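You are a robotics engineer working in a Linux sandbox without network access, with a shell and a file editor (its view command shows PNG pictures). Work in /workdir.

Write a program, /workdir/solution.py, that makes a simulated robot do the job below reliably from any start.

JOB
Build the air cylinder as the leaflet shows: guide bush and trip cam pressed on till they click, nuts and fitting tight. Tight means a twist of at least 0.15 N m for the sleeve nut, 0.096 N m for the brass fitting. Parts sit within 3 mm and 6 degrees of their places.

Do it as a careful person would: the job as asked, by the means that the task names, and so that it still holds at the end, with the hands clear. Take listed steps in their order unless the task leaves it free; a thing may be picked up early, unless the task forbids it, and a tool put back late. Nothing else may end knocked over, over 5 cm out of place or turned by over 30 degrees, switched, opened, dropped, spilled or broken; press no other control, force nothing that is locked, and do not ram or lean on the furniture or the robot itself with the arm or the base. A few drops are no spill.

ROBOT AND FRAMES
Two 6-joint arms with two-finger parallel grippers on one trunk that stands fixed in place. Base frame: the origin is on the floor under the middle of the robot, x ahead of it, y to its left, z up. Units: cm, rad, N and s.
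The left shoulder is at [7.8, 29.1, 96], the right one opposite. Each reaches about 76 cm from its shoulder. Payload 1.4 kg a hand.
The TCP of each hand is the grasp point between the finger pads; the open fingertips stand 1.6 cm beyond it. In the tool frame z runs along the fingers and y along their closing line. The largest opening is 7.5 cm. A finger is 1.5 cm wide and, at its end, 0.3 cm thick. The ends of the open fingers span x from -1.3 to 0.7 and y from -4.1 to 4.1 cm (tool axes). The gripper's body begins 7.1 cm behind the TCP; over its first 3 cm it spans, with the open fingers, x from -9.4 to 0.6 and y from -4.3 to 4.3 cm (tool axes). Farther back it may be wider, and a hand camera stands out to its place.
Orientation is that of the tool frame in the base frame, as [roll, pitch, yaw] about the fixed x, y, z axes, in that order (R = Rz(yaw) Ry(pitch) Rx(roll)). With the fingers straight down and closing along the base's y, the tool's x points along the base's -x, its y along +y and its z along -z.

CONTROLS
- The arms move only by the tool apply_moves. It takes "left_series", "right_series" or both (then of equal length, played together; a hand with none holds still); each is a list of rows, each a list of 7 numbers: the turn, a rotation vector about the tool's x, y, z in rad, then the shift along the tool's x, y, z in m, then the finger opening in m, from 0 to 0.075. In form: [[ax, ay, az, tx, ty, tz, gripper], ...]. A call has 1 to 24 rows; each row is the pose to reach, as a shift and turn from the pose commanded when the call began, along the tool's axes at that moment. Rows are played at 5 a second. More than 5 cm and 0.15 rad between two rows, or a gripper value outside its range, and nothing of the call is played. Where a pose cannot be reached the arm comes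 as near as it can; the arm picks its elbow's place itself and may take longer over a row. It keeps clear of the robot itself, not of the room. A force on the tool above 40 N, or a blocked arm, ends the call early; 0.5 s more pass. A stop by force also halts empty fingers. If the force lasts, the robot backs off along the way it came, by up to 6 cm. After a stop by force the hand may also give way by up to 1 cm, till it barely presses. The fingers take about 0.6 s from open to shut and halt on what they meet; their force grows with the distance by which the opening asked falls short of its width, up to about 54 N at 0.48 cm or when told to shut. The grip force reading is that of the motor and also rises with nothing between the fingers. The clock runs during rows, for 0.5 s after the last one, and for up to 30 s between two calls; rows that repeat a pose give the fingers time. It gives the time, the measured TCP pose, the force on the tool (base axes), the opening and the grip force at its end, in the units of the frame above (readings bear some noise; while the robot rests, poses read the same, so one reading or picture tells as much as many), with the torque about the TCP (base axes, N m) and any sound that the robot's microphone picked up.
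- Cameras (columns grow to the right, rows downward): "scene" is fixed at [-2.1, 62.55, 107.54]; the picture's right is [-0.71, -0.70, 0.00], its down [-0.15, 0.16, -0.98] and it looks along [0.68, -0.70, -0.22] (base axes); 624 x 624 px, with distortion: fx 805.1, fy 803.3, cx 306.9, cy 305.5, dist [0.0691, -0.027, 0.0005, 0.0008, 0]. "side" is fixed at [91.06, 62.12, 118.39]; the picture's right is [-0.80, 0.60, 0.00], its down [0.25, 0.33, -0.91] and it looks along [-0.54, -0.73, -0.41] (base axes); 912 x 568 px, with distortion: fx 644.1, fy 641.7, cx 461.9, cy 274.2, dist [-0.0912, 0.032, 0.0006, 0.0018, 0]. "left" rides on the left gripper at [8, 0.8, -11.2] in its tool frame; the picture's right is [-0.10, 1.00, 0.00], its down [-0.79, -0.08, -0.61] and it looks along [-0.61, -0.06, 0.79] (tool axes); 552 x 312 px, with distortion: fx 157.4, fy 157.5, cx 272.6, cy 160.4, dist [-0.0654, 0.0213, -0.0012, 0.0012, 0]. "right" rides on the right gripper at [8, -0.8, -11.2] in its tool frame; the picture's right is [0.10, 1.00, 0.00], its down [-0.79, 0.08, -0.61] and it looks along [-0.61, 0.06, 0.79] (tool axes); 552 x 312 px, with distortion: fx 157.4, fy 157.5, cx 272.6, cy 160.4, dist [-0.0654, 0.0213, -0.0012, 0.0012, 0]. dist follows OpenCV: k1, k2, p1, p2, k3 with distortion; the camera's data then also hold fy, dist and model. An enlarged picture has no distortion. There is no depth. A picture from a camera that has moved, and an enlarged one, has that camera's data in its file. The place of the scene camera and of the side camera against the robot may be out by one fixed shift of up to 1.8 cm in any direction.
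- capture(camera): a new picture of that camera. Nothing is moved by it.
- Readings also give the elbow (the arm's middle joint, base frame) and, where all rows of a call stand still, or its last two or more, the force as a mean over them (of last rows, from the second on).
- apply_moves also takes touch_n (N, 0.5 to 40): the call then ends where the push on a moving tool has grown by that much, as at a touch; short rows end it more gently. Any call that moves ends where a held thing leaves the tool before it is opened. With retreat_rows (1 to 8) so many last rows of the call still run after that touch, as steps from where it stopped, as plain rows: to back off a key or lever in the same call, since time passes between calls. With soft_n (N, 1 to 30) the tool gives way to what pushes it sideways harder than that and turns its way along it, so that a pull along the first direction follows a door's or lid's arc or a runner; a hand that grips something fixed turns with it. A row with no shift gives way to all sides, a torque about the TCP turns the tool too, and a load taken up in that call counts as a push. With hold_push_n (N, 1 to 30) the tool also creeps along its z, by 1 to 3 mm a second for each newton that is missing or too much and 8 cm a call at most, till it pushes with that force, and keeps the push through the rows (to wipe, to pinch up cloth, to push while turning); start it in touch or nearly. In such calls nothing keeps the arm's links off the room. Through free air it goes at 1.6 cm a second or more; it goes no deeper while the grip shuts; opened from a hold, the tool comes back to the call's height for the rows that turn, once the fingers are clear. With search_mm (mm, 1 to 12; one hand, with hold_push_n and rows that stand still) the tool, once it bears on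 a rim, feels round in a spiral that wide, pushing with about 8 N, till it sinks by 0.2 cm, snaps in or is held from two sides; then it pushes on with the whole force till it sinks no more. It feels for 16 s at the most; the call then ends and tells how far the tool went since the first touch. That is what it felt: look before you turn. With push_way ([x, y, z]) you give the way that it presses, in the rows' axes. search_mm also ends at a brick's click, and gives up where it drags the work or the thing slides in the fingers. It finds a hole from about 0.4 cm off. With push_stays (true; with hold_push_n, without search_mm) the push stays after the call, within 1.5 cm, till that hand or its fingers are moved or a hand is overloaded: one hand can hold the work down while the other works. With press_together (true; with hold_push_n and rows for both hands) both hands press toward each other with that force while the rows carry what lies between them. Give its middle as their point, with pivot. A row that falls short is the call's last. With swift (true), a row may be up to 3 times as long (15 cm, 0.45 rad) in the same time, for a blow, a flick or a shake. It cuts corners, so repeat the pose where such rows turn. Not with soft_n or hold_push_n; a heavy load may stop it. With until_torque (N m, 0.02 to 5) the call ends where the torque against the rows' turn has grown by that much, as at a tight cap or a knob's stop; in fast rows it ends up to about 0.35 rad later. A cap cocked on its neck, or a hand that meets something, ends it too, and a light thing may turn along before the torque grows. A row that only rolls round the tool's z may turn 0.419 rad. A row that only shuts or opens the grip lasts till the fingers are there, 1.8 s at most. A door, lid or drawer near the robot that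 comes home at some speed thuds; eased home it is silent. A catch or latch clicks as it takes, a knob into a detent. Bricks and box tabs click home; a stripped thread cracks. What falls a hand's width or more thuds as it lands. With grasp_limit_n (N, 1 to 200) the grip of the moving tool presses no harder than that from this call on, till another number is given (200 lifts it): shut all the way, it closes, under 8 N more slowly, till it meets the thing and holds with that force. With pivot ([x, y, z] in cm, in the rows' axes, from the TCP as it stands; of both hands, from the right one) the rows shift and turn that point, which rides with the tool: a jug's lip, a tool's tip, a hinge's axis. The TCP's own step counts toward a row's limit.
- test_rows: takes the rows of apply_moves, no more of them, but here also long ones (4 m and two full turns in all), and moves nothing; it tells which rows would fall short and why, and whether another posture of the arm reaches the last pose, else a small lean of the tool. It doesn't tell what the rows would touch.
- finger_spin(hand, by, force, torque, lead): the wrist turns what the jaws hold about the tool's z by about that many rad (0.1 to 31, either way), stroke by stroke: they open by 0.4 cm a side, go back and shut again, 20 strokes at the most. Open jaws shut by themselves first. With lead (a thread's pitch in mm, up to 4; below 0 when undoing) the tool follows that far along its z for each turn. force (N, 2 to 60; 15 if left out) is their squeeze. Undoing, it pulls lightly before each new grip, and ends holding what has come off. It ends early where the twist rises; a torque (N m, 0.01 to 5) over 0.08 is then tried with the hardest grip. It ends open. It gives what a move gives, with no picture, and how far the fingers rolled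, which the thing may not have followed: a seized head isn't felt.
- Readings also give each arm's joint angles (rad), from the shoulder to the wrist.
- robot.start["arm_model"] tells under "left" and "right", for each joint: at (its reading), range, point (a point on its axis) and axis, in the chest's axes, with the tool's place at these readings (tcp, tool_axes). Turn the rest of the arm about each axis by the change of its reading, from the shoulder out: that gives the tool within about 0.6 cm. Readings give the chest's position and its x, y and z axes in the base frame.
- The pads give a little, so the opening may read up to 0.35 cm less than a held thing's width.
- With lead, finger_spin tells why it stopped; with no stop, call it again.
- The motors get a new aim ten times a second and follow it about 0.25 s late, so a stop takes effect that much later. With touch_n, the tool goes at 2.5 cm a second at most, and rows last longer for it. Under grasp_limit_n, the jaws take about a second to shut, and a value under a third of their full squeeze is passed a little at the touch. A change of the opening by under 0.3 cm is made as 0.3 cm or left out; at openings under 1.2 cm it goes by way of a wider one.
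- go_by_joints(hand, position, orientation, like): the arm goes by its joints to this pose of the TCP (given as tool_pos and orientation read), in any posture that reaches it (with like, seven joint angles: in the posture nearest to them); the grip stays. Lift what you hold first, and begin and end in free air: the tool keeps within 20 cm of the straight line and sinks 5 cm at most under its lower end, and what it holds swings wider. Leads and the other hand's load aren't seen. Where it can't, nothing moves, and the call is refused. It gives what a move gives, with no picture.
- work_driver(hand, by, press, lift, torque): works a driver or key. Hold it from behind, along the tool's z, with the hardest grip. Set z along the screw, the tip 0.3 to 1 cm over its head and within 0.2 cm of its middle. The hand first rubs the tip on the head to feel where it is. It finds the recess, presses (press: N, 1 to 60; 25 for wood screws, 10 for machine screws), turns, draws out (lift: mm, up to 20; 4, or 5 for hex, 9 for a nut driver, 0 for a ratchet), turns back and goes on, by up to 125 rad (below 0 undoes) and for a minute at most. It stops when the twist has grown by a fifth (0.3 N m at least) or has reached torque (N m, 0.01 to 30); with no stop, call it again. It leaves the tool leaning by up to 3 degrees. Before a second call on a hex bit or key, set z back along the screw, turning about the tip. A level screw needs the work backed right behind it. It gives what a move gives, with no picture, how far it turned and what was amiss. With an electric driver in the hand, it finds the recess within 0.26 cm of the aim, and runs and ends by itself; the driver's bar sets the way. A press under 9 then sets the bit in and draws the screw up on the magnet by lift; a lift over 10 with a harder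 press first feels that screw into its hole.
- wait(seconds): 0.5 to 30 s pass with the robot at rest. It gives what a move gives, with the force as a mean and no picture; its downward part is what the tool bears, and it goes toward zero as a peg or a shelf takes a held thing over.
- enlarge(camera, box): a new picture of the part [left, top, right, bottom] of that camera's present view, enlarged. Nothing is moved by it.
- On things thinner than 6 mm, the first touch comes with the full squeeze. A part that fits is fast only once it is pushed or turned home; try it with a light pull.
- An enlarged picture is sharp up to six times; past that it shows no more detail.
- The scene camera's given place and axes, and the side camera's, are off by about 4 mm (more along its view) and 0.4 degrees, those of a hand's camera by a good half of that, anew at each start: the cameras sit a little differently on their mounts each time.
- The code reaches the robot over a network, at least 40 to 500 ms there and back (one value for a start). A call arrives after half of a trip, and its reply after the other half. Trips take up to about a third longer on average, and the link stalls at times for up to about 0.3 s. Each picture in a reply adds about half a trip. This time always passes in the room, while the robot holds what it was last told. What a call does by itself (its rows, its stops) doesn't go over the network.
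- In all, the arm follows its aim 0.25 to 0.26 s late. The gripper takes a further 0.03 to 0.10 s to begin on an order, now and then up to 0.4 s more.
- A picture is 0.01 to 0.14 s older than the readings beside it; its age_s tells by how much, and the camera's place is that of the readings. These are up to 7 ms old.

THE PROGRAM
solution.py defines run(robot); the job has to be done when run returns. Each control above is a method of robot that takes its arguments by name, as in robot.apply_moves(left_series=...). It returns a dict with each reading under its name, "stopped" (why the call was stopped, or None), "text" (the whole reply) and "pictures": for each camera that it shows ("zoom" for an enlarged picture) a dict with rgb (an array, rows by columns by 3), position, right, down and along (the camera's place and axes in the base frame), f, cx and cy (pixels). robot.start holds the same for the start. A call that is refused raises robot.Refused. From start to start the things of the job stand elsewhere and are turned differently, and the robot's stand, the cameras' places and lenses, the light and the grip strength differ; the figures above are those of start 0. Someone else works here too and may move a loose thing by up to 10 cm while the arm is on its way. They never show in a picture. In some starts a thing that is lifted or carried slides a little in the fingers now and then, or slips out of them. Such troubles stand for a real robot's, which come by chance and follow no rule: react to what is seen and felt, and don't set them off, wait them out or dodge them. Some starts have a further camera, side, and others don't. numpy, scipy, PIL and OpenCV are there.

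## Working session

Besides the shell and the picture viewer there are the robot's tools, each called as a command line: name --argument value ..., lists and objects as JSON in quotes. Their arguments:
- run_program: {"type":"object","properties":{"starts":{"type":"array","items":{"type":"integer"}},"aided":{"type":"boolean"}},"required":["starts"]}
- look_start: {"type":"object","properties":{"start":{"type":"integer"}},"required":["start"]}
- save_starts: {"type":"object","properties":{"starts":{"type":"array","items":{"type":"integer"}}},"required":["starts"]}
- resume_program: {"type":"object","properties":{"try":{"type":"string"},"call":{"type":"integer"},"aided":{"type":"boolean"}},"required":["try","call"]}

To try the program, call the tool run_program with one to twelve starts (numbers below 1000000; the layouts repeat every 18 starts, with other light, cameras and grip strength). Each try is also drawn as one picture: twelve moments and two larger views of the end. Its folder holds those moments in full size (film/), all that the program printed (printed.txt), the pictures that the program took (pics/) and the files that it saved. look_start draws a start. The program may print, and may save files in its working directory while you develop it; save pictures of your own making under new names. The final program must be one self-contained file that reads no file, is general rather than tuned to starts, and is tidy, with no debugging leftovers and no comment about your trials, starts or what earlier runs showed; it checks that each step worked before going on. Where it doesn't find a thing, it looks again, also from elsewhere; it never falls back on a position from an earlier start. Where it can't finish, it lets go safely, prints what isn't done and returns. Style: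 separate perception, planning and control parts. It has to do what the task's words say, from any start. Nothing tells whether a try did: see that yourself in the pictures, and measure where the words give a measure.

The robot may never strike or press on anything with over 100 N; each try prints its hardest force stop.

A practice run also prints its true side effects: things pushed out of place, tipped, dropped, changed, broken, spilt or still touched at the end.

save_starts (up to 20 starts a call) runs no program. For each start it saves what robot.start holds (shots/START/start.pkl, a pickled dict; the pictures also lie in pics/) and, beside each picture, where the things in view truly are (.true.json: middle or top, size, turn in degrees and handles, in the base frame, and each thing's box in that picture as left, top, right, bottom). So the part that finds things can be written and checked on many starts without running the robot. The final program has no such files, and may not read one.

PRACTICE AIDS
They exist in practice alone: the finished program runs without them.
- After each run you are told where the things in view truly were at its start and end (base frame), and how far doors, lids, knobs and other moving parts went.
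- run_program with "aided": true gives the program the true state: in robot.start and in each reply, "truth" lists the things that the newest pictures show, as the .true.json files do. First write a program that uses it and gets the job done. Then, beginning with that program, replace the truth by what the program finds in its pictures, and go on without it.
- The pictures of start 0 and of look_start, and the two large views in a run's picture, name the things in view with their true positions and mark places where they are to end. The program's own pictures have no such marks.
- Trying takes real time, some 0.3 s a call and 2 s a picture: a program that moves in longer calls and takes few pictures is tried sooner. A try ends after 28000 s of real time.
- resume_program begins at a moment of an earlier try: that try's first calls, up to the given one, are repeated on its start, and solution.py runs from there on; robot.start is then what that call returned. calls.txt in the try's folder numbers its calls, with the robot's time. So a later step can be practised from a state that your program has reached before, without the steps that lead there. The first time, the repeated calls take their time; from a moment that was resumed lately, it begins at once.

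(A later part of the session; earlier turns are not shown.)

```bash
cd /workdir && cat src/20_kit.py src/25_parts.py src/27_hand.py
```

```text
# =============================================================================================
# The kit: dimensions of the mat, the fixture and the parts
# =============================================================================================

MAT_X, MAT_Y, TABLE_Z, TABLE_FRONT = (-20.0, 13.0), (-28.0, 28.0), -0.8, -23.8
WASHER_PEGS = [(-12.5, y) for y in (7.8, 2.6, -2.6, -7.8)]
BUSH_HOLDER, FITTING_HOLDER = (-13.5, 22.5), (1.5, -15.0)
PRINTED_CIRCLES = ([(7, 22.5, 2.145), (5, 15, 1.475), (-2.5, 22.5, 2.47), (*BUSH_HOLDER, 1.42),
                    (-14, 15, 1.872), (*FITTING_HOLDER, 1.365), (1.5, -22, 1.475)]
                   + [(x, y, 1.365) for x in (-6.5, -13.5) for y in (-15, -22)]
                   + [(x, y, 1.075) for x, y in WASHER_PEGS])
PRINTED_SQUARE, PRINT_Z, PRINT_WIDTH = (-5.0, 15.0, 3.172), 0.02, 0.11
TIE_RODS = [(x, y) for x in (2.2, -2.2) for y in (2.2, -2.2)]
TIE_ROD_TOP, BLOCK_TOP, RECESS_FLOOR = 14.7, 3.8, 3.3
PORT, PORT_TOP = (0.0, -6.4), 3.14


def printed_pattern():
    pattern = Shape()
    pattern.rims = [(x, y, r, PRINT_Z) for x, y, r in PRINTED_CIRCLES]
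    x, y, half = PRINTED_SQUARE
    corners = [(x + a * half, y + b * half, PRINT_Z) for a, b in ((-1, -1), (1, -1), (1, 1), (-1, 1))]
    pattern.lines = [(corners[i], corners[i - 1]) for i in range(4)]
    return pattern


def fixture_shape():
    """The base with its tie rods, and the pegs and holders that stand on the mat."""
    shape = Shape().add_box((-4.7, 4.7), (-9.1, 9.1), (0, 1.42), edges=False)
    shape.add_box((-2.9, 2.9), (-2.9, 2.9), (1.42, BLOCK_TOP), bevel=0.1).add_rims([(2.39, BLOCK_TOP)])
    shape.add_box((-1.4, 1.4), (-7.8, -2.9), (1.42, PORT_TOP)).add_rims([(0.56, PORT_TOP)], PORT)
    for at in TIE_RODS:
        shape.add_round([(0.29, BLOCK_TOP), (0.29, TIE_ROD_TOP - 0.14), (0.17, TIE_ROD_TOP)], at, sides=10)
    for x, y in itertools.product((-1, 1), repeat=2):
        shape.add_box(sorted((3.4 * x, 5.7 * x)), sorted((7.9 * y, 10.1 * y)), (0, 1.0), edges=False)
    for at in WASHER_PEGS:
        shape.add_round([(0.56, 0), (0.56, 0.9)], at, sides=10)
        shape.add_round([(0.29, 0.9), (0.29, 1.55)], at, edges=False, sides=6)
    shape.add_round([(1.15, 0), (1.15, 1.0)], BUSH_HOLDER)
    shape.add_round([(1.05, 0), (1.05, 0.75)], FITTING_HOLDER)
    return shape


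PATTERN, FIXTURE = printed_pattern(), fixture_shape()
MAT = Shape().add_box(MAT_X, MAT_Y, (TABLE_Z, 0))


class Kind:
    """One sort of part, as it sits in the cylinder: z points up and the origin is at half its height.

    solids are profiles of (radius, height over the foot); rims are further circles to be seen on
    it; bands (low, high, width) are where it may be gripped; rests are the tilts from upright at
    which it lies still on a flat top.
    """

    def __init__(self, name, colour, solids, rims, bands, rests, squeeze=15):
        self.name, self.colour, self.rests, self.squeeze = name, np.array(colour, float), rests, squeeze
        self.height = solids[-1][-1][1]
        half = self.height / 2
        self.shape = Shape().add_rims([(r, z - half) for r, z in rims])
        for profile in solids:
            self.shape.add_round([(r, z - half) for r, z in profile])
        self.bands = [(low - half, high - half, width) for low, high, width in bands]
        self.spins = np.radians(np.arange(0, 360, 15))
        self.round = True

    @property
    def corners(self):
        return np.vstack([hull.corners for hull in self.shape.hulls])

    @property
    def radius(self):
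        return float(np.linalg.norm(self.corners, axis=1).max())

    def standing(self, x, y, foot):
        return frame((x, y, foot + self.height / 2))


def front_cap():
    cap = Kind("front cap", (55, 95, 160), [[(1.3, 2.0), (1.3, 3.2)]], [(0.93, 3.2), (0.83, 0)], [(0, 1.9, 5.8)],
               (UPRIGHT, FLAT, INVERTED), 25)
    cap.shape.add_box((-2.9, 2.9), (-2.9, 2.9), (-1.6, 0.4), bevel=0.1)
    for at in TIE_RODS:
        cap.shape.add_rims([(0.41, 0.4), (0.35, -1.6)], at)
    cap.spins, cap.round = np.radians([0, 90, 180, 270]), False
    return cap


UPRIGHT, FLAT, INVERTED = 0.0, np.pi / 2, np.pi
RING = Kind("buffer ring", (215, 120, 45), [[(1.5, 0), (1.6, 0.1), (1.6, 0.9), (1.5, 1.0)]],
            [(0.75, 1.0), (0.75, 0)], [(0.1, 0.9, 3.2)], (UPRIGHT, FLAT), 8)
BARREL = Kind("barrel", (120, 145, 150), [[(2.2, 0), (2.2, 8.4)]], [(1.97, 8.4), (1.97, 0)], [(0.2, 8.2, 4.4)],
              (UPRIGHT, FLAT))
PISTON = Kind("piston", (150, 152, 152), [[(1.85, 0), (1.85, 0.3), (1.85, 0.9), (1.85, 1.2)],
                                          [(0.825, 1.2), (0.825, 1.7)], [(0.58, 1.7), (0.58, 12.22), (0.4, 12.4)]],
              [], [(4.0, 12.2, 1.16)], (UPRIGHT, FLAT, FLAT + 0.11), 30)
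SPRING = Kind("spring", (170, 45, 45), [[(1.2, 0), (1.2, 5.9)]], [], [(0.1, 5.8, 2.4)], (UPRIGHT, FLAT), 10)
CAP = front_cap()
BUSH = Kind("guide bush", (170, 135, 50), [[(0.78, 0), (0.78, 1.0)], [(1.15, 1.0), (1.15, 1.9)]],
            [(0.65, 1.9), (0.65, 0)], [(1.0, 1.9, 2.3)], (UPRIGHT, FLAT, INVERTED), 20)
WASHER = Kind("washer", (225, 225, 220), [[(0.8, 0), (0.8, 0.4)]], [(0.36, 0.4), (0.36, 0)], [(0, 0.4, 1.6)],
              (UPRIGHT,))
NUT = Kind("sleeve nut", (35, 36, 38), [[(0.7, 0), (0.7, 1.8)], [(1.1, 1.8), (1.1, 3.0)]],
           [(0.43, 0), (0.33, 3.0)], [(1.8, 3.0, 2.2)], (UPRIGHT, FLAT, INVERTED), 20)
CAM = Kind("trip cam", (215, 185, 40), [[(1.2, 0), (1.2, 1.6), (0.7, 2.4)]], [(0.75, 0)], [(0, 1.6, 2.4)],
           (UPRIGHT, FLAT, INVERTED), 20)
FITTING = Kind("brass fitting", (170, 135, 50), [[(0.45, 0), (0.45, 0.7)], [(0.9, 0.7), (0.9, 2.3)],
                                                 [(0.75, 2.3), (0.75, 3.0)], [(0.7, 3.0), (0.7, 3.3)]],
               [], [(0.7, 2.3, 1.8)], (UPRIGHT, FLAT, INVERTED), 20)


# The hand in its tool frame. A finger's section is (z, back x, front x, inner y, outer y), with y
# counted outward from the pad.
FINGER_SECTIONS = [(1.6, -0.6, 0.49, 0.0, 0.29), (0.0, -2.03, 0.5, 0.01, 0.57), (-1.12, -3.04, 0.5, 0.09, 0.77),
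                   (-2.3, -4.09, 0.5, 0.15, 1.26), (-3.7, -5.9, 0.55, 0.22, 2.0), (-4.9, -9.3, 0.6, 0.28, 2.65),
                   (-6.7, -9.3, 0.6, 0.3, 2.7)]
FINGERTIP, FULL_OPENING = 1.6, 7.5


def finger_shape(side):
    """A finger, with the edges that make its outline for the hand's own camera."""
    finger = Shape()
    levels = [[(back, side * inner, z), (front, side * outer, z), (front, side * inner, z), (back, side * outer, z)]
              for z, back, front, inner, outer in FINGER_SECTIONS]
    for low, high in zip(levels, levels[1:]):
        finger.add_hull(low + high)
    finger.lines = [(low[i], high[i]) for low, high in zip(levels[:3], levels[1:]) for i in (0, 1)]
    finger.lines += [(levels[0][2], levels[0][0]), (levels[0][2], levels[0][1])]
    return finger


def palm_shape():
    palm = Shape().add_box((-9.4, 0.6), (-4.3, 4.3), (-8.4, -6.2), edges=False)
    palm.add_box((-9.3, -7.0), (-1.5, 1.5), (-10.8, -8.4), edges=False)
    return palm.add_round([(2.9, -19.2), (2.9, -8.4)], (-4.4, 0), edges=False, sides=10)


def camera_arm_shape(offset):
    """The hand's camera on its stalk, offset along the closing line."""
    stalk = Shape().add_box((-1.5, 7.5), sorted((-0.5 * offset, 1.7 * offset)), (-12.9, -11.7), edges=False)
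    return stalk.add_hull([(x, offset + y, z) for y in (-1.3, 1.3)
                           for x, z in ((8.1, -13.8), (10.3, -12.2), (9.1, -10.4), (7.0, -11.9))])


FINGERS, PALM = {side: finger_shape(side) for side in (-1, 1)}, palm_shape()


def finger_bodies(pose, opening):
    return [(finger, pose @ frame((0, side * opening / 2, 0))) for side, finger in FINGERS.items()]
```

```bash
cd /workdir && cat src/30_vision.py
```

```text
# =============================================================================================
# Perception: cameras, and the fit of a model's edges to pictures
# =============================================================================================

def camera_pose(picture):
    """The pose in the base frame that the robot gives for a picture's camera."""
    u, _, vt = np.linalg.svd(np.array([picture["right"], picture["down"], picture["along"]], float).T)
    return frame(picture["position"], u @ vt)


class View:
    """A picture, the pose of its camera, and the robot's bodies that may stand in its way."""

    def __init__(self, camera, picture, pose, blockers=()):
        self.camera, self.pose, self.blockers = camera, pose, list(blockers)
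        self.rgb = np.ascontiguousarray(picture["rgb"][..., :3])
        self.focal = np.array([picture["f"], picture.get("fy", picture["f"])], float)
        self.centre = np.array([picture["cx"], picture["cy"]], float) - 0.5
        self.distortion = np.array(picture.get("dist", np.zeros(5)), float)
        self.size = np.array(self.rgb.shape[1::-1])
        self.tone = 16 * np.sqrt(self.rgb.astype(np.float32) + 4)

    @property
    def eye(self):
        return self.pose[:3, 3]

    def project(self, points):
        """Pixels of points; what is behind the camera or far to its side lands outside the picture."""
        local = (np.asarray(points, float) - self.eye) @ self.pose[:3, :3]
        depth = np.maximum(local[..., 2], 1e-3)
        x, y = local[..., 0] / depth, local[..., 1] / depth
        if self.distortion.any():
            k1, k2, p1, p2, k3 = self.distortion
            r2 = np.minimum(x * x + y * y, 1.6 * np.sum((self.size / 2 / self.focal) ** 2))
            radial = 1 + r2 * (k1 + r2 * (k2 + r2 * k3))
            x, y = np.clip(x, -9, 9), np.clip(y, -9, 9)
            x, y = (x * radial + 2 * p1 * x * y + p2 * (r2 + 2 * x * x),
                    y * radial + 2 * p2 * x * y + p1 * (r2 + 2 * y * y))
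        pixels = np.stack([x, y], -1) * self.focal + self.centre
        return np.where(local[..., 2:] > 0.5, np.clip(pixels, -9e3, 9e3), -9e3)

    def rays(self, pixels):
        """Directions in which pixels look."""
        flat = (np.asarray(pixels, float).reshape(-1, 1, 2) - self.centre) / self.focal
        if self.distortion.any():
            flat = cv2.undistortPoints(flat, np.eye(3), self.distortion)
        return unit(np.c_[flat[:, 0], np.ones(len(flat))] @ self.pose[:3, :3].T)

    def shows(self, pixels, border=0):
        return ((pixels >= border) & (pixels <= self.size - 1 - border)).all(-1)

    def scale_at(self, point):
        """Pixels per cm at a point."""
        return self.focal[0] / max(3.0, (point - self.eye) @ self.pose[:3, 2])


def sample(image, pixels):
    """Bilinear samples of an image at a 2-D array of pixels."""
    pixels = np.asarray(pixels, np.float32)
    return cv2.remap(image, pixels[..., 0], pixels[..., 1], cv2.INTER_LINEAR, borderMode=cv2.BORDER_REPLICATE)


def hidden_by(bodies, points, eye, slack=0.012):
    """Which points any of the bodies, given as (shape, pose), hides from the eye."""
    hidden = np.zeros(len(points), bool)
    for shape, pose in bodies:
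        back = inverse(pose)
        hidden |= shape.hides(transform(back, points), transform(back, eye), slack)
    return hidden


def visible_edges(view, shape, pose, occluders, spacing):
    """Points and tangents of those edges of a body that the view shows."""
    eye = transform(inverse(pose), view.eye)
    local, tangents = shape.edge_points(eye, spacing)
    points = transform(pose, local)
    keep = np.flatnonzero(view.shows(view.project(points), 3))
    keep = keep[~shape.hides(local[keep], eye)]
    keep = keep[~hidden_by(occluders, points[keep], view.eye)]
    keep = keep[~hidden_by(view.blockers, points[keep], view.eye, -0.06)]
    return points[keep], tangents[keep] @ pose[:3, :3].T


class Marks:
    """What a picture shows across the expected edges of a model.

    For each model point: the offsets (pixels along the edge's normal) and strengths of the
    clearest steps or white lines near it, and how its own offset changes as the point moves.
    """

    CANDIDATES, STEP = 4, 0.5

    def __init__(self, view, points, tangents, reach, line_width=None, weight=1.0):
        pixels = view.project(points)
        along = unit(view.project(points + 0.01 * tangents) - pixels)
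        across = along[:, ::-1] * [-1, 1]
        slopes = [((view.project(points + 0.01 * axis) - pixels) * across).sum(1) / 0.01 for axis in np.eye(3)]
        self.points, self.slopes, self.reach, self.weight = points, np.stack(slopes, 1), reach, weight
        blur = 0.8 if line_width is None else float(np.clip(0.35 * line_width, 0.8, 3.0))
        offsets = np.arange(-reach - 3 * blur, reach + 3 * blur + 0.01, self.STEP)
        grid = pixels[:, None] + across[:, None] * offsets[None, :, None]
        profiles = sum(sample(view.tone, grid + slide * along[:, None]) for slide in (-1.3, 0, 1.3)) / 3
        if line_width is None:
            slope = gaussian_filter1d(profiles, blur / self.STEP, axis=1, order=1) / self.STEP
            response = np.sqrt((slope ** 2).mean(2))
        else:
            bend = gaussian_filter1d(profiles[..., 0], blur / self.STEP, axis=1, order=2)
            response = -bend * (blur / self.STEP) ** 2
        left, middle, right = response[:, :-2], response[:, 1:-1], response[:, 2:]
        peaks = np.where((middle > left) & (middle >= right) & (np.abs(offsets[1:-1]) <= reach)
                         & view.shows(grid[:, 1:-1], 2), np.maximum(middle, 0), 0)
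        places = offsets[1:-1] + self.STEP * 0.5 * (left - right) / np.minimum(left - 2 * middle + right, -1e-6)
        best = np.argsort(-peaks, axis=1)[:, :self.CANDIDATES]
        heights = np.take_along_axis(peaks, best, 1)
        self.offsets = np.clip(np.take_along_axis(places, best, 1), -2 * reach, 2 * reach)
        self.strengths = heights ** 2 / (heights ** 2 + 3.0 ** 2 + (0.3 * heights[:, :1]) ** 2)

    def jacobian(self, about):
        """Change of the offsets as the points shift and turn about a place."""
        return np.c_[self.slopes, np.cross(self.points - about, self.slopes)]


class Fit:
    """A fitted pose, its covariance, and how many of the expected edge points were found."""

    def __init__(self, pose, covariance, expected, found):
        self.pose, self.covariance, self.expected, self.found = pose, covariance, expected, found
        self.share = found / max(expected, 1)

    def spread_at(self, point):
        """Standard deviation of a point that rides with the pose, in its worst direction."""
        lever = np.c_[np.eye(3), -cross_matrix(point - self.pose[:3, 3])]
        return float(np.sqrt(np.linalg.eigvalsh(lever @ self.covariance @ lever.T)[-1]))


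def stiffness(shift, turn, axes=None):
    """Information matrix of a pose known to within these spreads along and about the given axes."""
    axes = np.kron(np.eye(2), np.eye(3) if axes is None else axes)
    return axes @ np.diag(1 / np.r_[np.ones(3) * shift, np.ones(3) * turn] ** 2) @ axes.T


def align(pose, find_marks, tolerances, prior_information, prior=None, sign=1):
    """Moves a pose until the model's edges lie on those of the pictures.

    find_marks(pose, tolerance) gives the Marks for a pose. With sign -1 the pose is that of the
    camera and the model stands still.
    """
    prior = pose if prior is None else prior
    information, expected, found = prior_information, 0, 0.0
    for tolerance in tolerances:
        marks = find_marks(pose, tolerance)
        if not marks:
            break
        jacobian = sign * np.vstack([m.jacobian(pose[:3, 3]) for m in marks])
        offsets, strengths = np.vstack([m.offsets for m in marks]), np.vstack([m.strengths for m in marks])
        reach = np.concatenate([np.full(len(m.points), m.reach) for m in marks])
        trust = np.concatenate([np.full(len(m.points), m.weight) for m in marks])
        pull = prior_information @ difference(prior, pose)
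        motion = np.zeros(6)
        for share in (0.6, 0.6, 0.45, 0.45, 0.33, 0.33, 0.25, 0.25):
            width = np.maximum(share * reach, 0.7)
            match = strengths * np.exp(-0.5 * ((offsets - (jacobian @ motion)[:, None]) / width[:, None]) ** 2)
            total = match.sum(1)
            target = (match * offsets).sum(1) / (total + 1e-9)
            weight = trust * total / (total + 0.25) / (1.0 + width ** 2)
            information = prior_information + jacobian.T @ (jacobian * weight[:, None])
            motion = np.linalg.solve(information, pull + jacobian.T @ (weight * target))
        pose = moved(pose, motion)
        expected, found = float(trust.sum()), float(trust @ match.max(1))
    return Fit(pose, np.linalg.inv(information), expected, found)


def body_marks(view, shape, pose, occluders, tolerance, weight=1.0, line_width=None, pixel_spacing=4):
    """Marks of one body in one view, as a list; tolerance is how far off it may be, in cm."""
    scale = view.scale_at(pose[:3, 3])
    points, tangents = visible_edges(view, shape, pose, occluders, np.clip(pixel_spacing / scale, 0.06, 0.6))
    if len(points) < 4:
        return []
    scale = view.scale_at(np.median(points, 0))
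    return [Marks(view, points, tangents, float(np.clip(tolerance * scale, 1.6, 24)),
                  line_width and line_width * scale, weight)]


def fit_camera(views, pose, prior_information, tolerances, landmarks=(), carried=(), occluders=()):
    """Finds the pose of the camera that took the views.

    landmarks are further bodies of known pose, occluders only hide things, and carried bodies
    (posed in the camera's frame) ride with the camera.
    """
    standing = list(views[0].blockers)

    def set_pose(candidate):
        for view in views:
            view.pose, view.blockers = candidate, standing + [(shape, candidate @ place) for shape, place in carried]

    def find_marks(candidate, tolerance):
        set_pose(candidate)
        fixed, marks = [(FIXTURE, np.eye(4)), *landmarks], []
        for view in views:
            marks += body_marks(view, PATTERN, np.eye(4), [*fixed, *occluders], tolerance, 1.0, PRINT_WIDTH)
            if tolerance > 0.25:
                marks += body_marks(view, MAT, np.eye(4), [*fixed, *occluders], tolerance, 0.5)
            for body in fixed:
                marks += body_marks(view, *body, [b for b in [*fixed, *occluders] if b is not body], tolerance, 0.5)
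        return marks

    fit = align(pose, find_marks, tolerances, prior_information, sign=-1)
    for view in views:
        view.blockers = standing
    return fit


def fit_mount(pictures, openings, mount):
    """Finds the pose of a hand's camera in the tool frame from its pictures of the fingers."""
    def find_marks(candidate, tolerance):
        return [marks for picture, opening in zip(pictures, openings) for finger in finger_bodies(np.eye(4), opening)
                for marks in body_marks(View("hand", picture, candidate), *finger, [], tolerance)]

    fits = [align(moved(mount, np.r_[mount[:3, :3] @ shift, 0, 0, 0]), find_marks, (0.5, 0.35, 0.2, 0.1, 0.05, 0.05),
                  stiffness((0.2, 0.2, 0.35), 0.004, mount[:3, :3]), mount, -1)
            for shift in ((0, 0, 0), (0.3, 0, 0), (-0.3, 0, 0), (0, 0.3, 0), (0, -0.3, 0))]
    return max(fits, key=lambda fit: fit.share)


def mat_likeness(view):
    """A blurred picture of how green each pixel is, from 0 to 1."""
    red, green, blue = np.log(cv2.GaussianBlur(view.rgb.astype(np.float32), (0, 0), 1.0) + 8).transpose(2, 0, 1)
    greenness = np.minimum((green - red) / 0.25, (green - blue) / 0.06)
    return cv2.GaussianBlur(np.clip(greenness - 0.3, 0, 1).astype(np.float32), (0, 0), 1.5)


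def find_kit(views):
    """Roughly where the kit frame's origin is, from views posed in the base frame."""
    xs, ys = np.meshgrid(np.arange(0.0, 100), np.arange(-60.0, 60), indexing="ij")
    around_x, around_y = np.meshgrid(np.arange(-25, 26), np.arange(-33, 34), indexing="ij")
    on_mat = (around_x >= MAT_X[0]) & (around_x <= MAT_X[1]) & (around_y >= MAT_Y[0]) & (around_y <= MAT_Y[1])
    votes = np.where(on_mat, 1, -1.5).astype(np.float32)
    likenesses, best = [mat_likeness(view) for view in views], (-np.inf, None)
    for z in np.arange(62.0, 88):
        pixels = [view.project(np.stack([xs, ys, np.full(xs.shape, z)], -1)) for view in views]
        seen = np.array([sample(likeness, at) * view.shows(at) for view, likeness, at in zip(views, likenesses, pixels)])
        scores = cv2.filter2D(seen.sum(0) ** 1.5, -1, votes, borderType=cv2.BORDER_CONSTANT)
        at = np.unravel_index(scores.argmax(), scores.shape)
        if scores[at] > best[0]:
            best = scores[at], np.array([xs[at], ys[at], z])
    return best[1]


def aim_at_mat(view, span):
    """Turns the view's camera by up to span about each axis so that the mat's outline is matched."""
    xs, ys = np.meshgrid(np.arange(MAT_X[0] - 3.2, MAT_X[1] + 4, 1.6), np.arange(MAT_Y[0] - 3.2, MAT_Y[1] + 4, 1.6))
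    points = np.c_[xs.ravel(), ys.ravel(), np.zeros(xs.size)] + [0.5, 0.5, 0]
    on_mat = MAT.hulls[0].distance(points - [0, 0, 0.4]) < 0
    on_plate = (np.abs(points[:, 0]) < 4.7) & (np.abs(points[:, 1]) < 9.1)
    votes = np.where(on_mat & ~on_plate, 1.0, -1.5)
    points[on_plate, 2] = 1.4
    likeness, best = mat_likeness(view), view.pose
    for step, count in ((span / 5, 5), (span / 15, 2)):
        steps = np.arange(-count, count + 1) * step
        poses, scores = [best @ frame(axes=rotation(turn)) for turn in itertools.product(steps, repeat=3)], []
        for view.pose in poses:
            pixels = view.project(points)
            scores.append((sample(likeness, pixels[None])[0] * view.shows(pixels)) @ votes)
        best = poses[int(np.argmax(scores))]
    return best
```

```bash
cd /workdir && cat src/50_kinematics.py src/55_paths.py src/58_viewpoints.py
```

```text
# =============================================================================================
# Planning: the arms' kinematics
# =============================================================================================

class Chain:
    """Nominal kinematics of one arm in the base frame.

    Its six angles are azimuth, shoulder, elbow, wrist pitch, wrist yaw and roll; the last two are
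    zero when the tool lies in the arm's plane with its x toward the robot.
    """

    def __init__(self, model, chest):
        foot, shoulder, _, elbow, wrist, on_yaw, on_roll = np.array(model["point"], float)
        at, axes = np.array(model["at"], float), np.array(model["axis"], float)
        radial = unit((shoulder - foot) * [1, 1, 0])
        self.base = chest + [foot[0], foot[1], shoulder[2]]
        self.offset = (shoulder - foot) @ radial
        self.upper, self.fore = norm(elbow - shoulder), norm(wrist - elbow)
        self.crank = at[1] + at[3] - np.arctan2((wrist - elbow) @ radial, (wrist - elbow)[2])
        hub = on_roll + axes[6] * ((on_yaw - on_roll) @ axes[6])
        self.neck = norm(hub - wrist)
        self.tcp = np.array(model["tool_axes"], float) @ (np.array(model["tcp"], float) - hub)
        limits = np.array(model["range"], float)[[0, 1, 3, 4, 5, 6]]
        limits[0] = sorted(limits[0] * np.sign(axes[0][2]))
        limits[4] -= limits[4].mean()
        limits[2, 0] = self.crank + 0.2
        self.low, self.high = limits.T

    def links(self, angles):
        """A point on each joint's axis, these axes, and the tool's pose."""
        radial, lateral = heading(angles[0]), heading(angles[0] + np.pi / 2)
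        leans = np.cumsum(angles[1:4]) - [0, self.crank, 0]
        ways = np.outer(np.sin(leans), radial) + np.outer(np.cos(leans), Z_AXIS)
        shoulder = self.base + self.offset * radial
        elbow, wrist, hub = shoulder + np.cumsum(ways * [[self.upper], [self.fore], [self.neck]], 0)
        inward = cross(lateral, ways[2])
        axes = np.array([inward, lateral, ways[2]]).T @ rotation(X_AXIS * angles[4]) @ rotation(Z_AXIS * angles[5])
        return (np.array([self.base, shoulder, elbow, wrist, hub, hub]),
                np.array([Z_AXIS, lateral, lateral, lateral, inward, axes[:, 2]]), frame(hub + axes @ self.tcp, axes))

    def pose(self, angles):
        return self.links(angles)[2]

    def angles(self, poses):
        """The angles for one or many tool poses, whatever the limits; beyond reach the elbow's is negative."""
        x, y, z = poses[..., :3, 0], poses[..., :3, 1], poses[..., :3, 2]
        hub = poses[..., :3, 3] - poses[..., :3, :3] @ self.tcp - self.base
        azimuth = np.arctan2(hub[..., 1], hub[..., 0])
        cos, sin = np.cos(azimuth), np.sin(azimuth)
        pitch = np.arctan2(z[..., 0] * cos + z[..., 1] * sin, z[..., 2]) % (2 * np.pi)
        yaw = np.arcsin(np.clip(z[..., 0] * sin - z[..., 1] * cos, -1, 1))
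        inward = np.stack([np.cos(pitch) * cos, np.cos(pitch) * sin, -np.sin(pitch)], -1)
        roll = np.arctan2(-(y * inward).sum(-1), (x * inward).sum(-1))
        out = np.hypot(hub[..., 0], hub[..., 1]) - self.offset - self.neck * np.sin(pitch)
        up = hub[..., 2] - self.neck * np.cos(pitch)
        cosine = (out * out + up * up - self.upper ** 2 - self.fore ** 2) / (2 * self.upper * self.fore)
        bend = np.arccos(np.clip(cosine, -1, 1))
        shoulder = np.arctan2(out, up) - np.arctan2(self.fore * np.sin(bend), self.upper + self.fore * np.cos(bend))
        elbow = bend + self.crank
        return np.stack([azimuth, shoulder, np.where(cosine < 1, elbow, -cosine), pitch - shoulder - elbow, yaw, roll], -1)

    def leeway(self, angles):
        """How far the angles are from their limits."""
        return np.minimum(angles - self.low, self.high - angles).min(-1)


class Kinematics:
    """Where an arm's tool truly is in the kit frame, learnt from what the hand's camera sees.

    The errors are: an offset and a sag under the hand's weight for each joint, a shift and turn of
    the arm's base, and a shift and turn of the tool. What the last sighting leaves unexplained is
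    kept as a local correction that fades with the distance from that posture.
    """

    SPREADS = np.r_[0.02, 0.02, 0.02, 0.07, 0.05, 0.04, 0, 2e-4, 2e-4, 1e-3, 1e-3, 1e-3,
                    2.5, 2.5, 1.5, 0.006, 0.012, 0.012, 0.1, 0.1, 0.1, 0.003, 0.003, 0.003]
    SLACK = np.diag(np.r_[[0.05] * 3, [0.002] * 3] ** 2)
    HAND_CENTRE, FADE = (-3.5, 0, -12), 0.6

    def __init__(self, chain, kit_origin):
        self.chain, self.kit_origin = chain, kit_origin
        self.errors, self.covariance = np.zeros(24), np.diag(self.SPREADS ** 2)
        self.sightings = []
        self.local_angles, self.local_error = np.zeros(6), np.zeros(6)
        self._apply_errors()

    def _apply_errors(self):
        base = self.chain.base
        self.base = moved(frame(base - self.kit_origin), self.errors[12:18]) @ frame(-base)
        self.tool = moved(np.eye(4), self.errors[18:])

    def _levers(self, angles):
        points, axes, pose = self.chain.links(angles)
        arms = transform(pose, self.HAND_CENTRE) - points
        return axes[:, 1] * arms[:, 0] - axes[:, 0] * arms[:, 1]

    def _bias(self, angles):
        return self.errors[:6] + self.errors[6:12] * self._levers(angles)

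    def _local(self, angles):
        return self.local_error * np.exp(-np.sum((angles - self.local_angles) ** 2) / self.FADE ** 2)

    def links(self, angles):
        """As Chain.links, for read angles, in the kit frame."""
        points, axes, pose = self.chain.links(angles + self._bias(angles))
        return transform(self.base, points), axes @ self.base[:3, :3].T, self.base @ pose @ self.tool

    def pose(self, angles):
        return moved(self.links(angles)[2], self._local(angles))

    def rough_angles(self, poses):
        return self.chain.angles(inverse(self.base) @ poses @ inverse(self.tool)) - self.errors[:6]

    def angles(self, pose):
        """The angles to be read when the tool is truly at a pose."""
        angles = self.rough_angles(pose)
        for _ in range(2):
            angles = self.rough_angles(moved(pose, -self._local(angles))) + self.errors[:6] - self._bias(angles)
        return angles

    def leeway(self, angles):
        return np.minimum(self.chain.leeway(angles), self.chain.leeway(angles + self.errors[:6]) + 0.02)

    def _jacobian(self, angles):
        points, axes, pose = self.links(angles)
        joints = np.c_[np.cross(axes, pose[:3, 3] - points), axes].T
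        base = np.eye(6)
        base[:3, 3:] = -cross_matrix(pose[:3, 3] - points[0])
        return pose, np.c_[joints, joints * self._levers(angles), base, np.kron(np.eye(2), pose[:3, :3])]

    def uncertainty(self, angles):
        jacobian = self._jacobian(angles)[1]
        return jacobian @ self.covariance @ jacobian.T + self.SLACK

    def learn(self, angles, pose, covariance):
        """Takes in that the tool was seen at a pose while the joints read these angles."""
        others = [seen for seen in self.sightings if np.abs(seen[0] - angles).max() > 0.08]
        self.sightings = others[-50:] + [(angles, pose, np.linalg.inv(covariance + self.SLACK))]
        for _ in range(3 if len(self.sightings) < 4 else 1):
            information, pull = np.eye(24), -self.errors / np.maximum(self.SPREADS, 1e-9)
            for seen_angles, seen_pose, weight in self.sightings:
                expected, jacobian = self._jacobian(seen_angles)
                jacobian, miss = jacobian * self.SPREADS, difference(seen_pose, expected)
                weight = weight / max(1.0, np.sqrt(miss @ weight @ miss / 50)) if len(self.sightings) > 5 else weight
                information += jacobian.T @ weight @ jacobian
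                pull += jacobian.T @ weight @ miss
            self.errors = self.errors + self.SPREADS * np.linalg.solve(information, pull)
            self.covariance = np.linalg.inv(information) * np.outer(self.SPREADS, self.SPREADS)
            self._apply_errors()
        self.local_angles, self.local_error = angles, difference(pose, self.links(angles)[2])


def tool_axes(azimuth, tilt):
    """Tool orientation with a level closing line, whose fingers lean by tilt from straight down toward azimuth."""
    return rotation(Z_AXIS * azimuth) @ rotation(Y_AXIS * (np.pi - tilt))


# =============================================================================================
# Planning: clearance and paths
# =============================================================================================

class Obstacles:
    """Bodies, given as (shape, pose), that a moving arm has to keep clear of."""

    def __init__(self, bodies):
        self.planes, boxes = [], []
        for shape, pose in bodies:
            for hull in shape.hulls:
                normals, corners = hull.normals @ pose[:3, :3].T, transform(pose, hull.corners)
                self.planes.append(np.c_[normals, hull.offsets - normals @ pose[:3, 3]].astype(np.float32))
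                boxes.append((corners.min(0), corners.max(0)))
        self.low, self.high = np.array(boxes).transpose(1, 0, 2)

    def clearance(self, clouds, enough=2.0, hopeless=0.0):
        """The least gap to clouds of balls, each given as (4 x n centres, radius), up to enough."""
        for centres, radius in clouds:
            gaps = np.maximum(self.low - centres[:3].max(1), centres[:3].min(1) - self.high).max(1) - radius
            for index in np.argsort(gaps):
                if gaps[index] >= enough or enough < hopeless:
                    break
                enough = min(enough, float((self.planes[index] @ centres).max(0).min()) - radius)
        return enough


def cloud(points):
    return np.c_[points, np.ones(len(points))].T.astype(np.float32)


def placed(pose, clouds):
    return [(pose.astype(np.float32) @ centres, radius) for centres, radius in clouds]


class ArmBody:
    """The room that one arm takes up."""

    KNEE = -2.4
    FINGER_CLOUDS = {side: [(cloud([p for p in finger.skin(0.3) if p[2] > -2.4]), 0.0),
                            (cloud([p for p in finger.skin(0.75) if p[2] < -2.2]), 0.2)]
                     for side, finger in FINGERS.items()}
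    PALM_CLOUD = (cloud([p for p in PALM.skin(0.75) if p[2] > -10.9]), 0.2)
    MOTOR_CLOUD = (cloud([(-4.4, 0, z) for z in (-11, -13, -15, -17)]), 3.1)

    def __init__(self, kinematics, camera_offset):
        self.kinematics, self.camera_arm = kinematics, camera_arm_shape(camera_offset)
        self.palm_clouds = [self.PALM_CLOUD, (cloud(self.camera_arm.skin(0.75)), 0.35), self.MOTOR_CLOUD]

    def hand_clouds(self, pose, opening):
        fingers = [placed(pose @ frame((0, side * opening / 2, 0)), clouds) for side, clouds in self.FINGER_CLOUDS.items()]
        return [*itertools.chain(*zip(*fingers)), *placed(pose, self.palm_clouds)]

    @staticmethod
    def limbs(points, axes):
        """Start, end and radius of the upper arm, the forearm, the neck and the wrist's motor."""
        return [(points[1], points[2], 4.2), (points[2], points[3], 3.6), (points[3], points[4] - 4 * axes[4], 3.6),
                (points[4] - 3 * axes[4], points[4] - 6.2 * axes[4], 3.6)]

    def clouds(self, angles, opening, load=(), pose=None):
        """The moving part of the arm; load holds clouds in the tool frame."""
        points, axes, rough_pose = self.kinematics.links(angles)
        pose = rough_pose if pose is None else pose
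        limbs = np.vstack([np.linspace(start, end, int(norm(end - start) / 3) + 2)
                           for start, end, _ in self.limbs(points, axes)[1:]])
        return [*self.hand_clouds(pose, opening), *placed(pose, load), (cloud(limbs), 3.8)]

    def hand_bodies(self, pose, opening):
        return [*finger_bodies(pose, opening), (PALM, pose), (self.camera_arm, pose)]

    def limb_bodies(self, angles):
        shape = Shape()
        for limb in self.limbs(*self.kinematics.links(angles)[:2]):
            shape.add_limb(*limb)
        return [(shape, np.eye(4))]


class PathFinder:
    """Finds ways through joint space along which clearance(angles) stays over a margin."""

    LEVERS = np.array([55, 55, 45, 26, 19, 14])

    def __init__(self, clearance, low, high):
        self.clearance, self.low, self.high = clearance, low, high
        self.random = np.random.default_rng(0)

    def length(self, a, b):
        return np.linalg.norm((b - a) * self.LEVERS, axis=-1)

    def reach(self, a, b, margin):
        """The share of the straight way from a to b that is free."""
        length, done, share = self.length(a, b) + 1e-6, 0.0, 0.0
        while True:
            gap = self.clearance(a + (b - a) * share)
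            if gap < margin:
                return done
            if share == 1:
                return 1.0
            done, share = share, min(1.0, share + max(0.6, gap - 0.6 * margin) / length)

    def path(self, start, goal, margin):
        """Corners of a way from start to goal, or None."""
        ends = min(self.clearance(start), self.clearance(goal))
        for share in (1.0, 0.6):
            allowed = share * min(margin, 0.85 * ends) if ends > 0 else ends - 0.1
            corners = self._explore(start, goal, allowed)
            if corners is not None:
                return self._shorten(corners, allowed)
        return None

    def _explore(self, start, goal, margin):
        if self.reach(start, goal, margin) == 1:
            return [start, goal]
        trees = [[[start]], [[goal]]]
        for attempt in range(250):
            spread = min(0.25 + 0.01 * attempt, 1.0)
            aim = start + (goal - start) * self.random.uniform() + self.random.normal(size=6) * spread - [0, 0.25, 0, 0, 0, 0]
            aim, ends = np.clip(aim, self.low, self.high), [None, None]
            for index in (attempt % 2, 1 - attempt % 2):
                branch = trees[index][int(np.argmin(self.length(np.array([b[-1] for b in trees[index]]), aim)))]
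                share = self.reach(branch[-1], aim, margin)
                aim = branch[-1] + (aim - branch[-1]) * share
                ends[index] = branch + [aim]
                if share > 0:
                    trees[index].append(ends[index])
            if share == 1:
                return ends[0] + ends[1][-2::-1]
        return None

    def _shorten(self, corners, margin):
        for _ in range(3):
            points = [corners[0]] + [p for a, b in zip(corners, corners[1:]) for p in ((a + b) / 2, b)]
            corners, index = [points[-1]], len(points) - 1
            while index > 0:
                index = next(i for i in range(index) if i == index - 1 or self.reach(points[i], points[index], margin) == 1)
                corners.append(points[index])
        return corners[::-1]


def leeway_cost(leeway):
    """Grows as a posture nears the joints' limits, and is endless at them."""
    return np.where(leeway > 0.05, 4 * np.maximum(0.25 - leeway, 0), np.inf)


def viewpoint(body, mount, target, distance, direction_cost, obstacles, occluders):
    """A free posture from which a hand's camera sees the target past its fingers, or None.

    direction_cost rates the directions from the camera to the target.
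    """
    axes = np.array([tool_axes(azimuth, tilt) for azimuth in np.radians(np.arange(0, 360, 15))
                     for tilt in (-0.3, 0, 0.2, 0.4, 0.6, 0.9)])
    rays = unit([(x, y, 1) for x, y in ((0, -0.25), (0, -0.6), (-0.7, -0.6), (0.7, -0.6), (-0.7, -0.2), (0.7, -0.2))])
    stretches = np.array([0.85, 1.0, 1.2, 1.5])
    which, ray, stretch = np.indices((len(axes), len(rays), len(stretches))).reshape(3, -1)
    directions = np.einsum("nij,nj->ni", axes[which], rays[ray] @ mount[:3, :3].T)
    eyes = target - directions * distance * stretches[stretch, None]
    poses = np.tile(np.eye(4), (len(which), 1, 1))
    poses[:, :3, :3], poses[:, :3, 3] = axes[which], eyes - axes[which] @ mount[:3, 3]
    angles = body.kinematics.rough_angles(poses)
    costs = (direction_cost(directions) + np.abs(np.log(stretches[stretch])) + 0.15 * np.abs(rays[ray, 0])
             + leeway_cost(body.kinematics.leeway(angles) - 0.03))
    for index in np.argsort(costs)[:np.isfinite(costs).sum()][:400]:
        if (obstacles.clearance(body.clouds(angles[index], FULL_OPENING), 3.1, 3.0) > 3.0
                and not hidden_by(occluders, target[None], eyes[index], -0.3)[0]):
            return angles[index]
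    return None


def parking_angles(body, eyes, area):
    """A posture away from the work that hides little of the area from these places."""
    outward = np.sign(body.kinematics.chain.base[1])

    def cost(angles):
        bodies = body.hand_bodies(body.kinematics.pose(angles), FULL_OPENING) + body.limb_bodies(angles)
        return sum(hidden_by(bodies, area, eye).mean() for eye in eyes) + 0.05 * (abs(angles[0]) - angles[1])

    return min((np.array([outward * azimuth, shoulder, elbow, 1.2, 0, 0]) for azimuth in (0.2, 0.7, 1.3)
                for shoulder, elbow in ((-0.5, 1.9), (-0.8, 1.7), (-0.4, 1.1))), key=cost)
```

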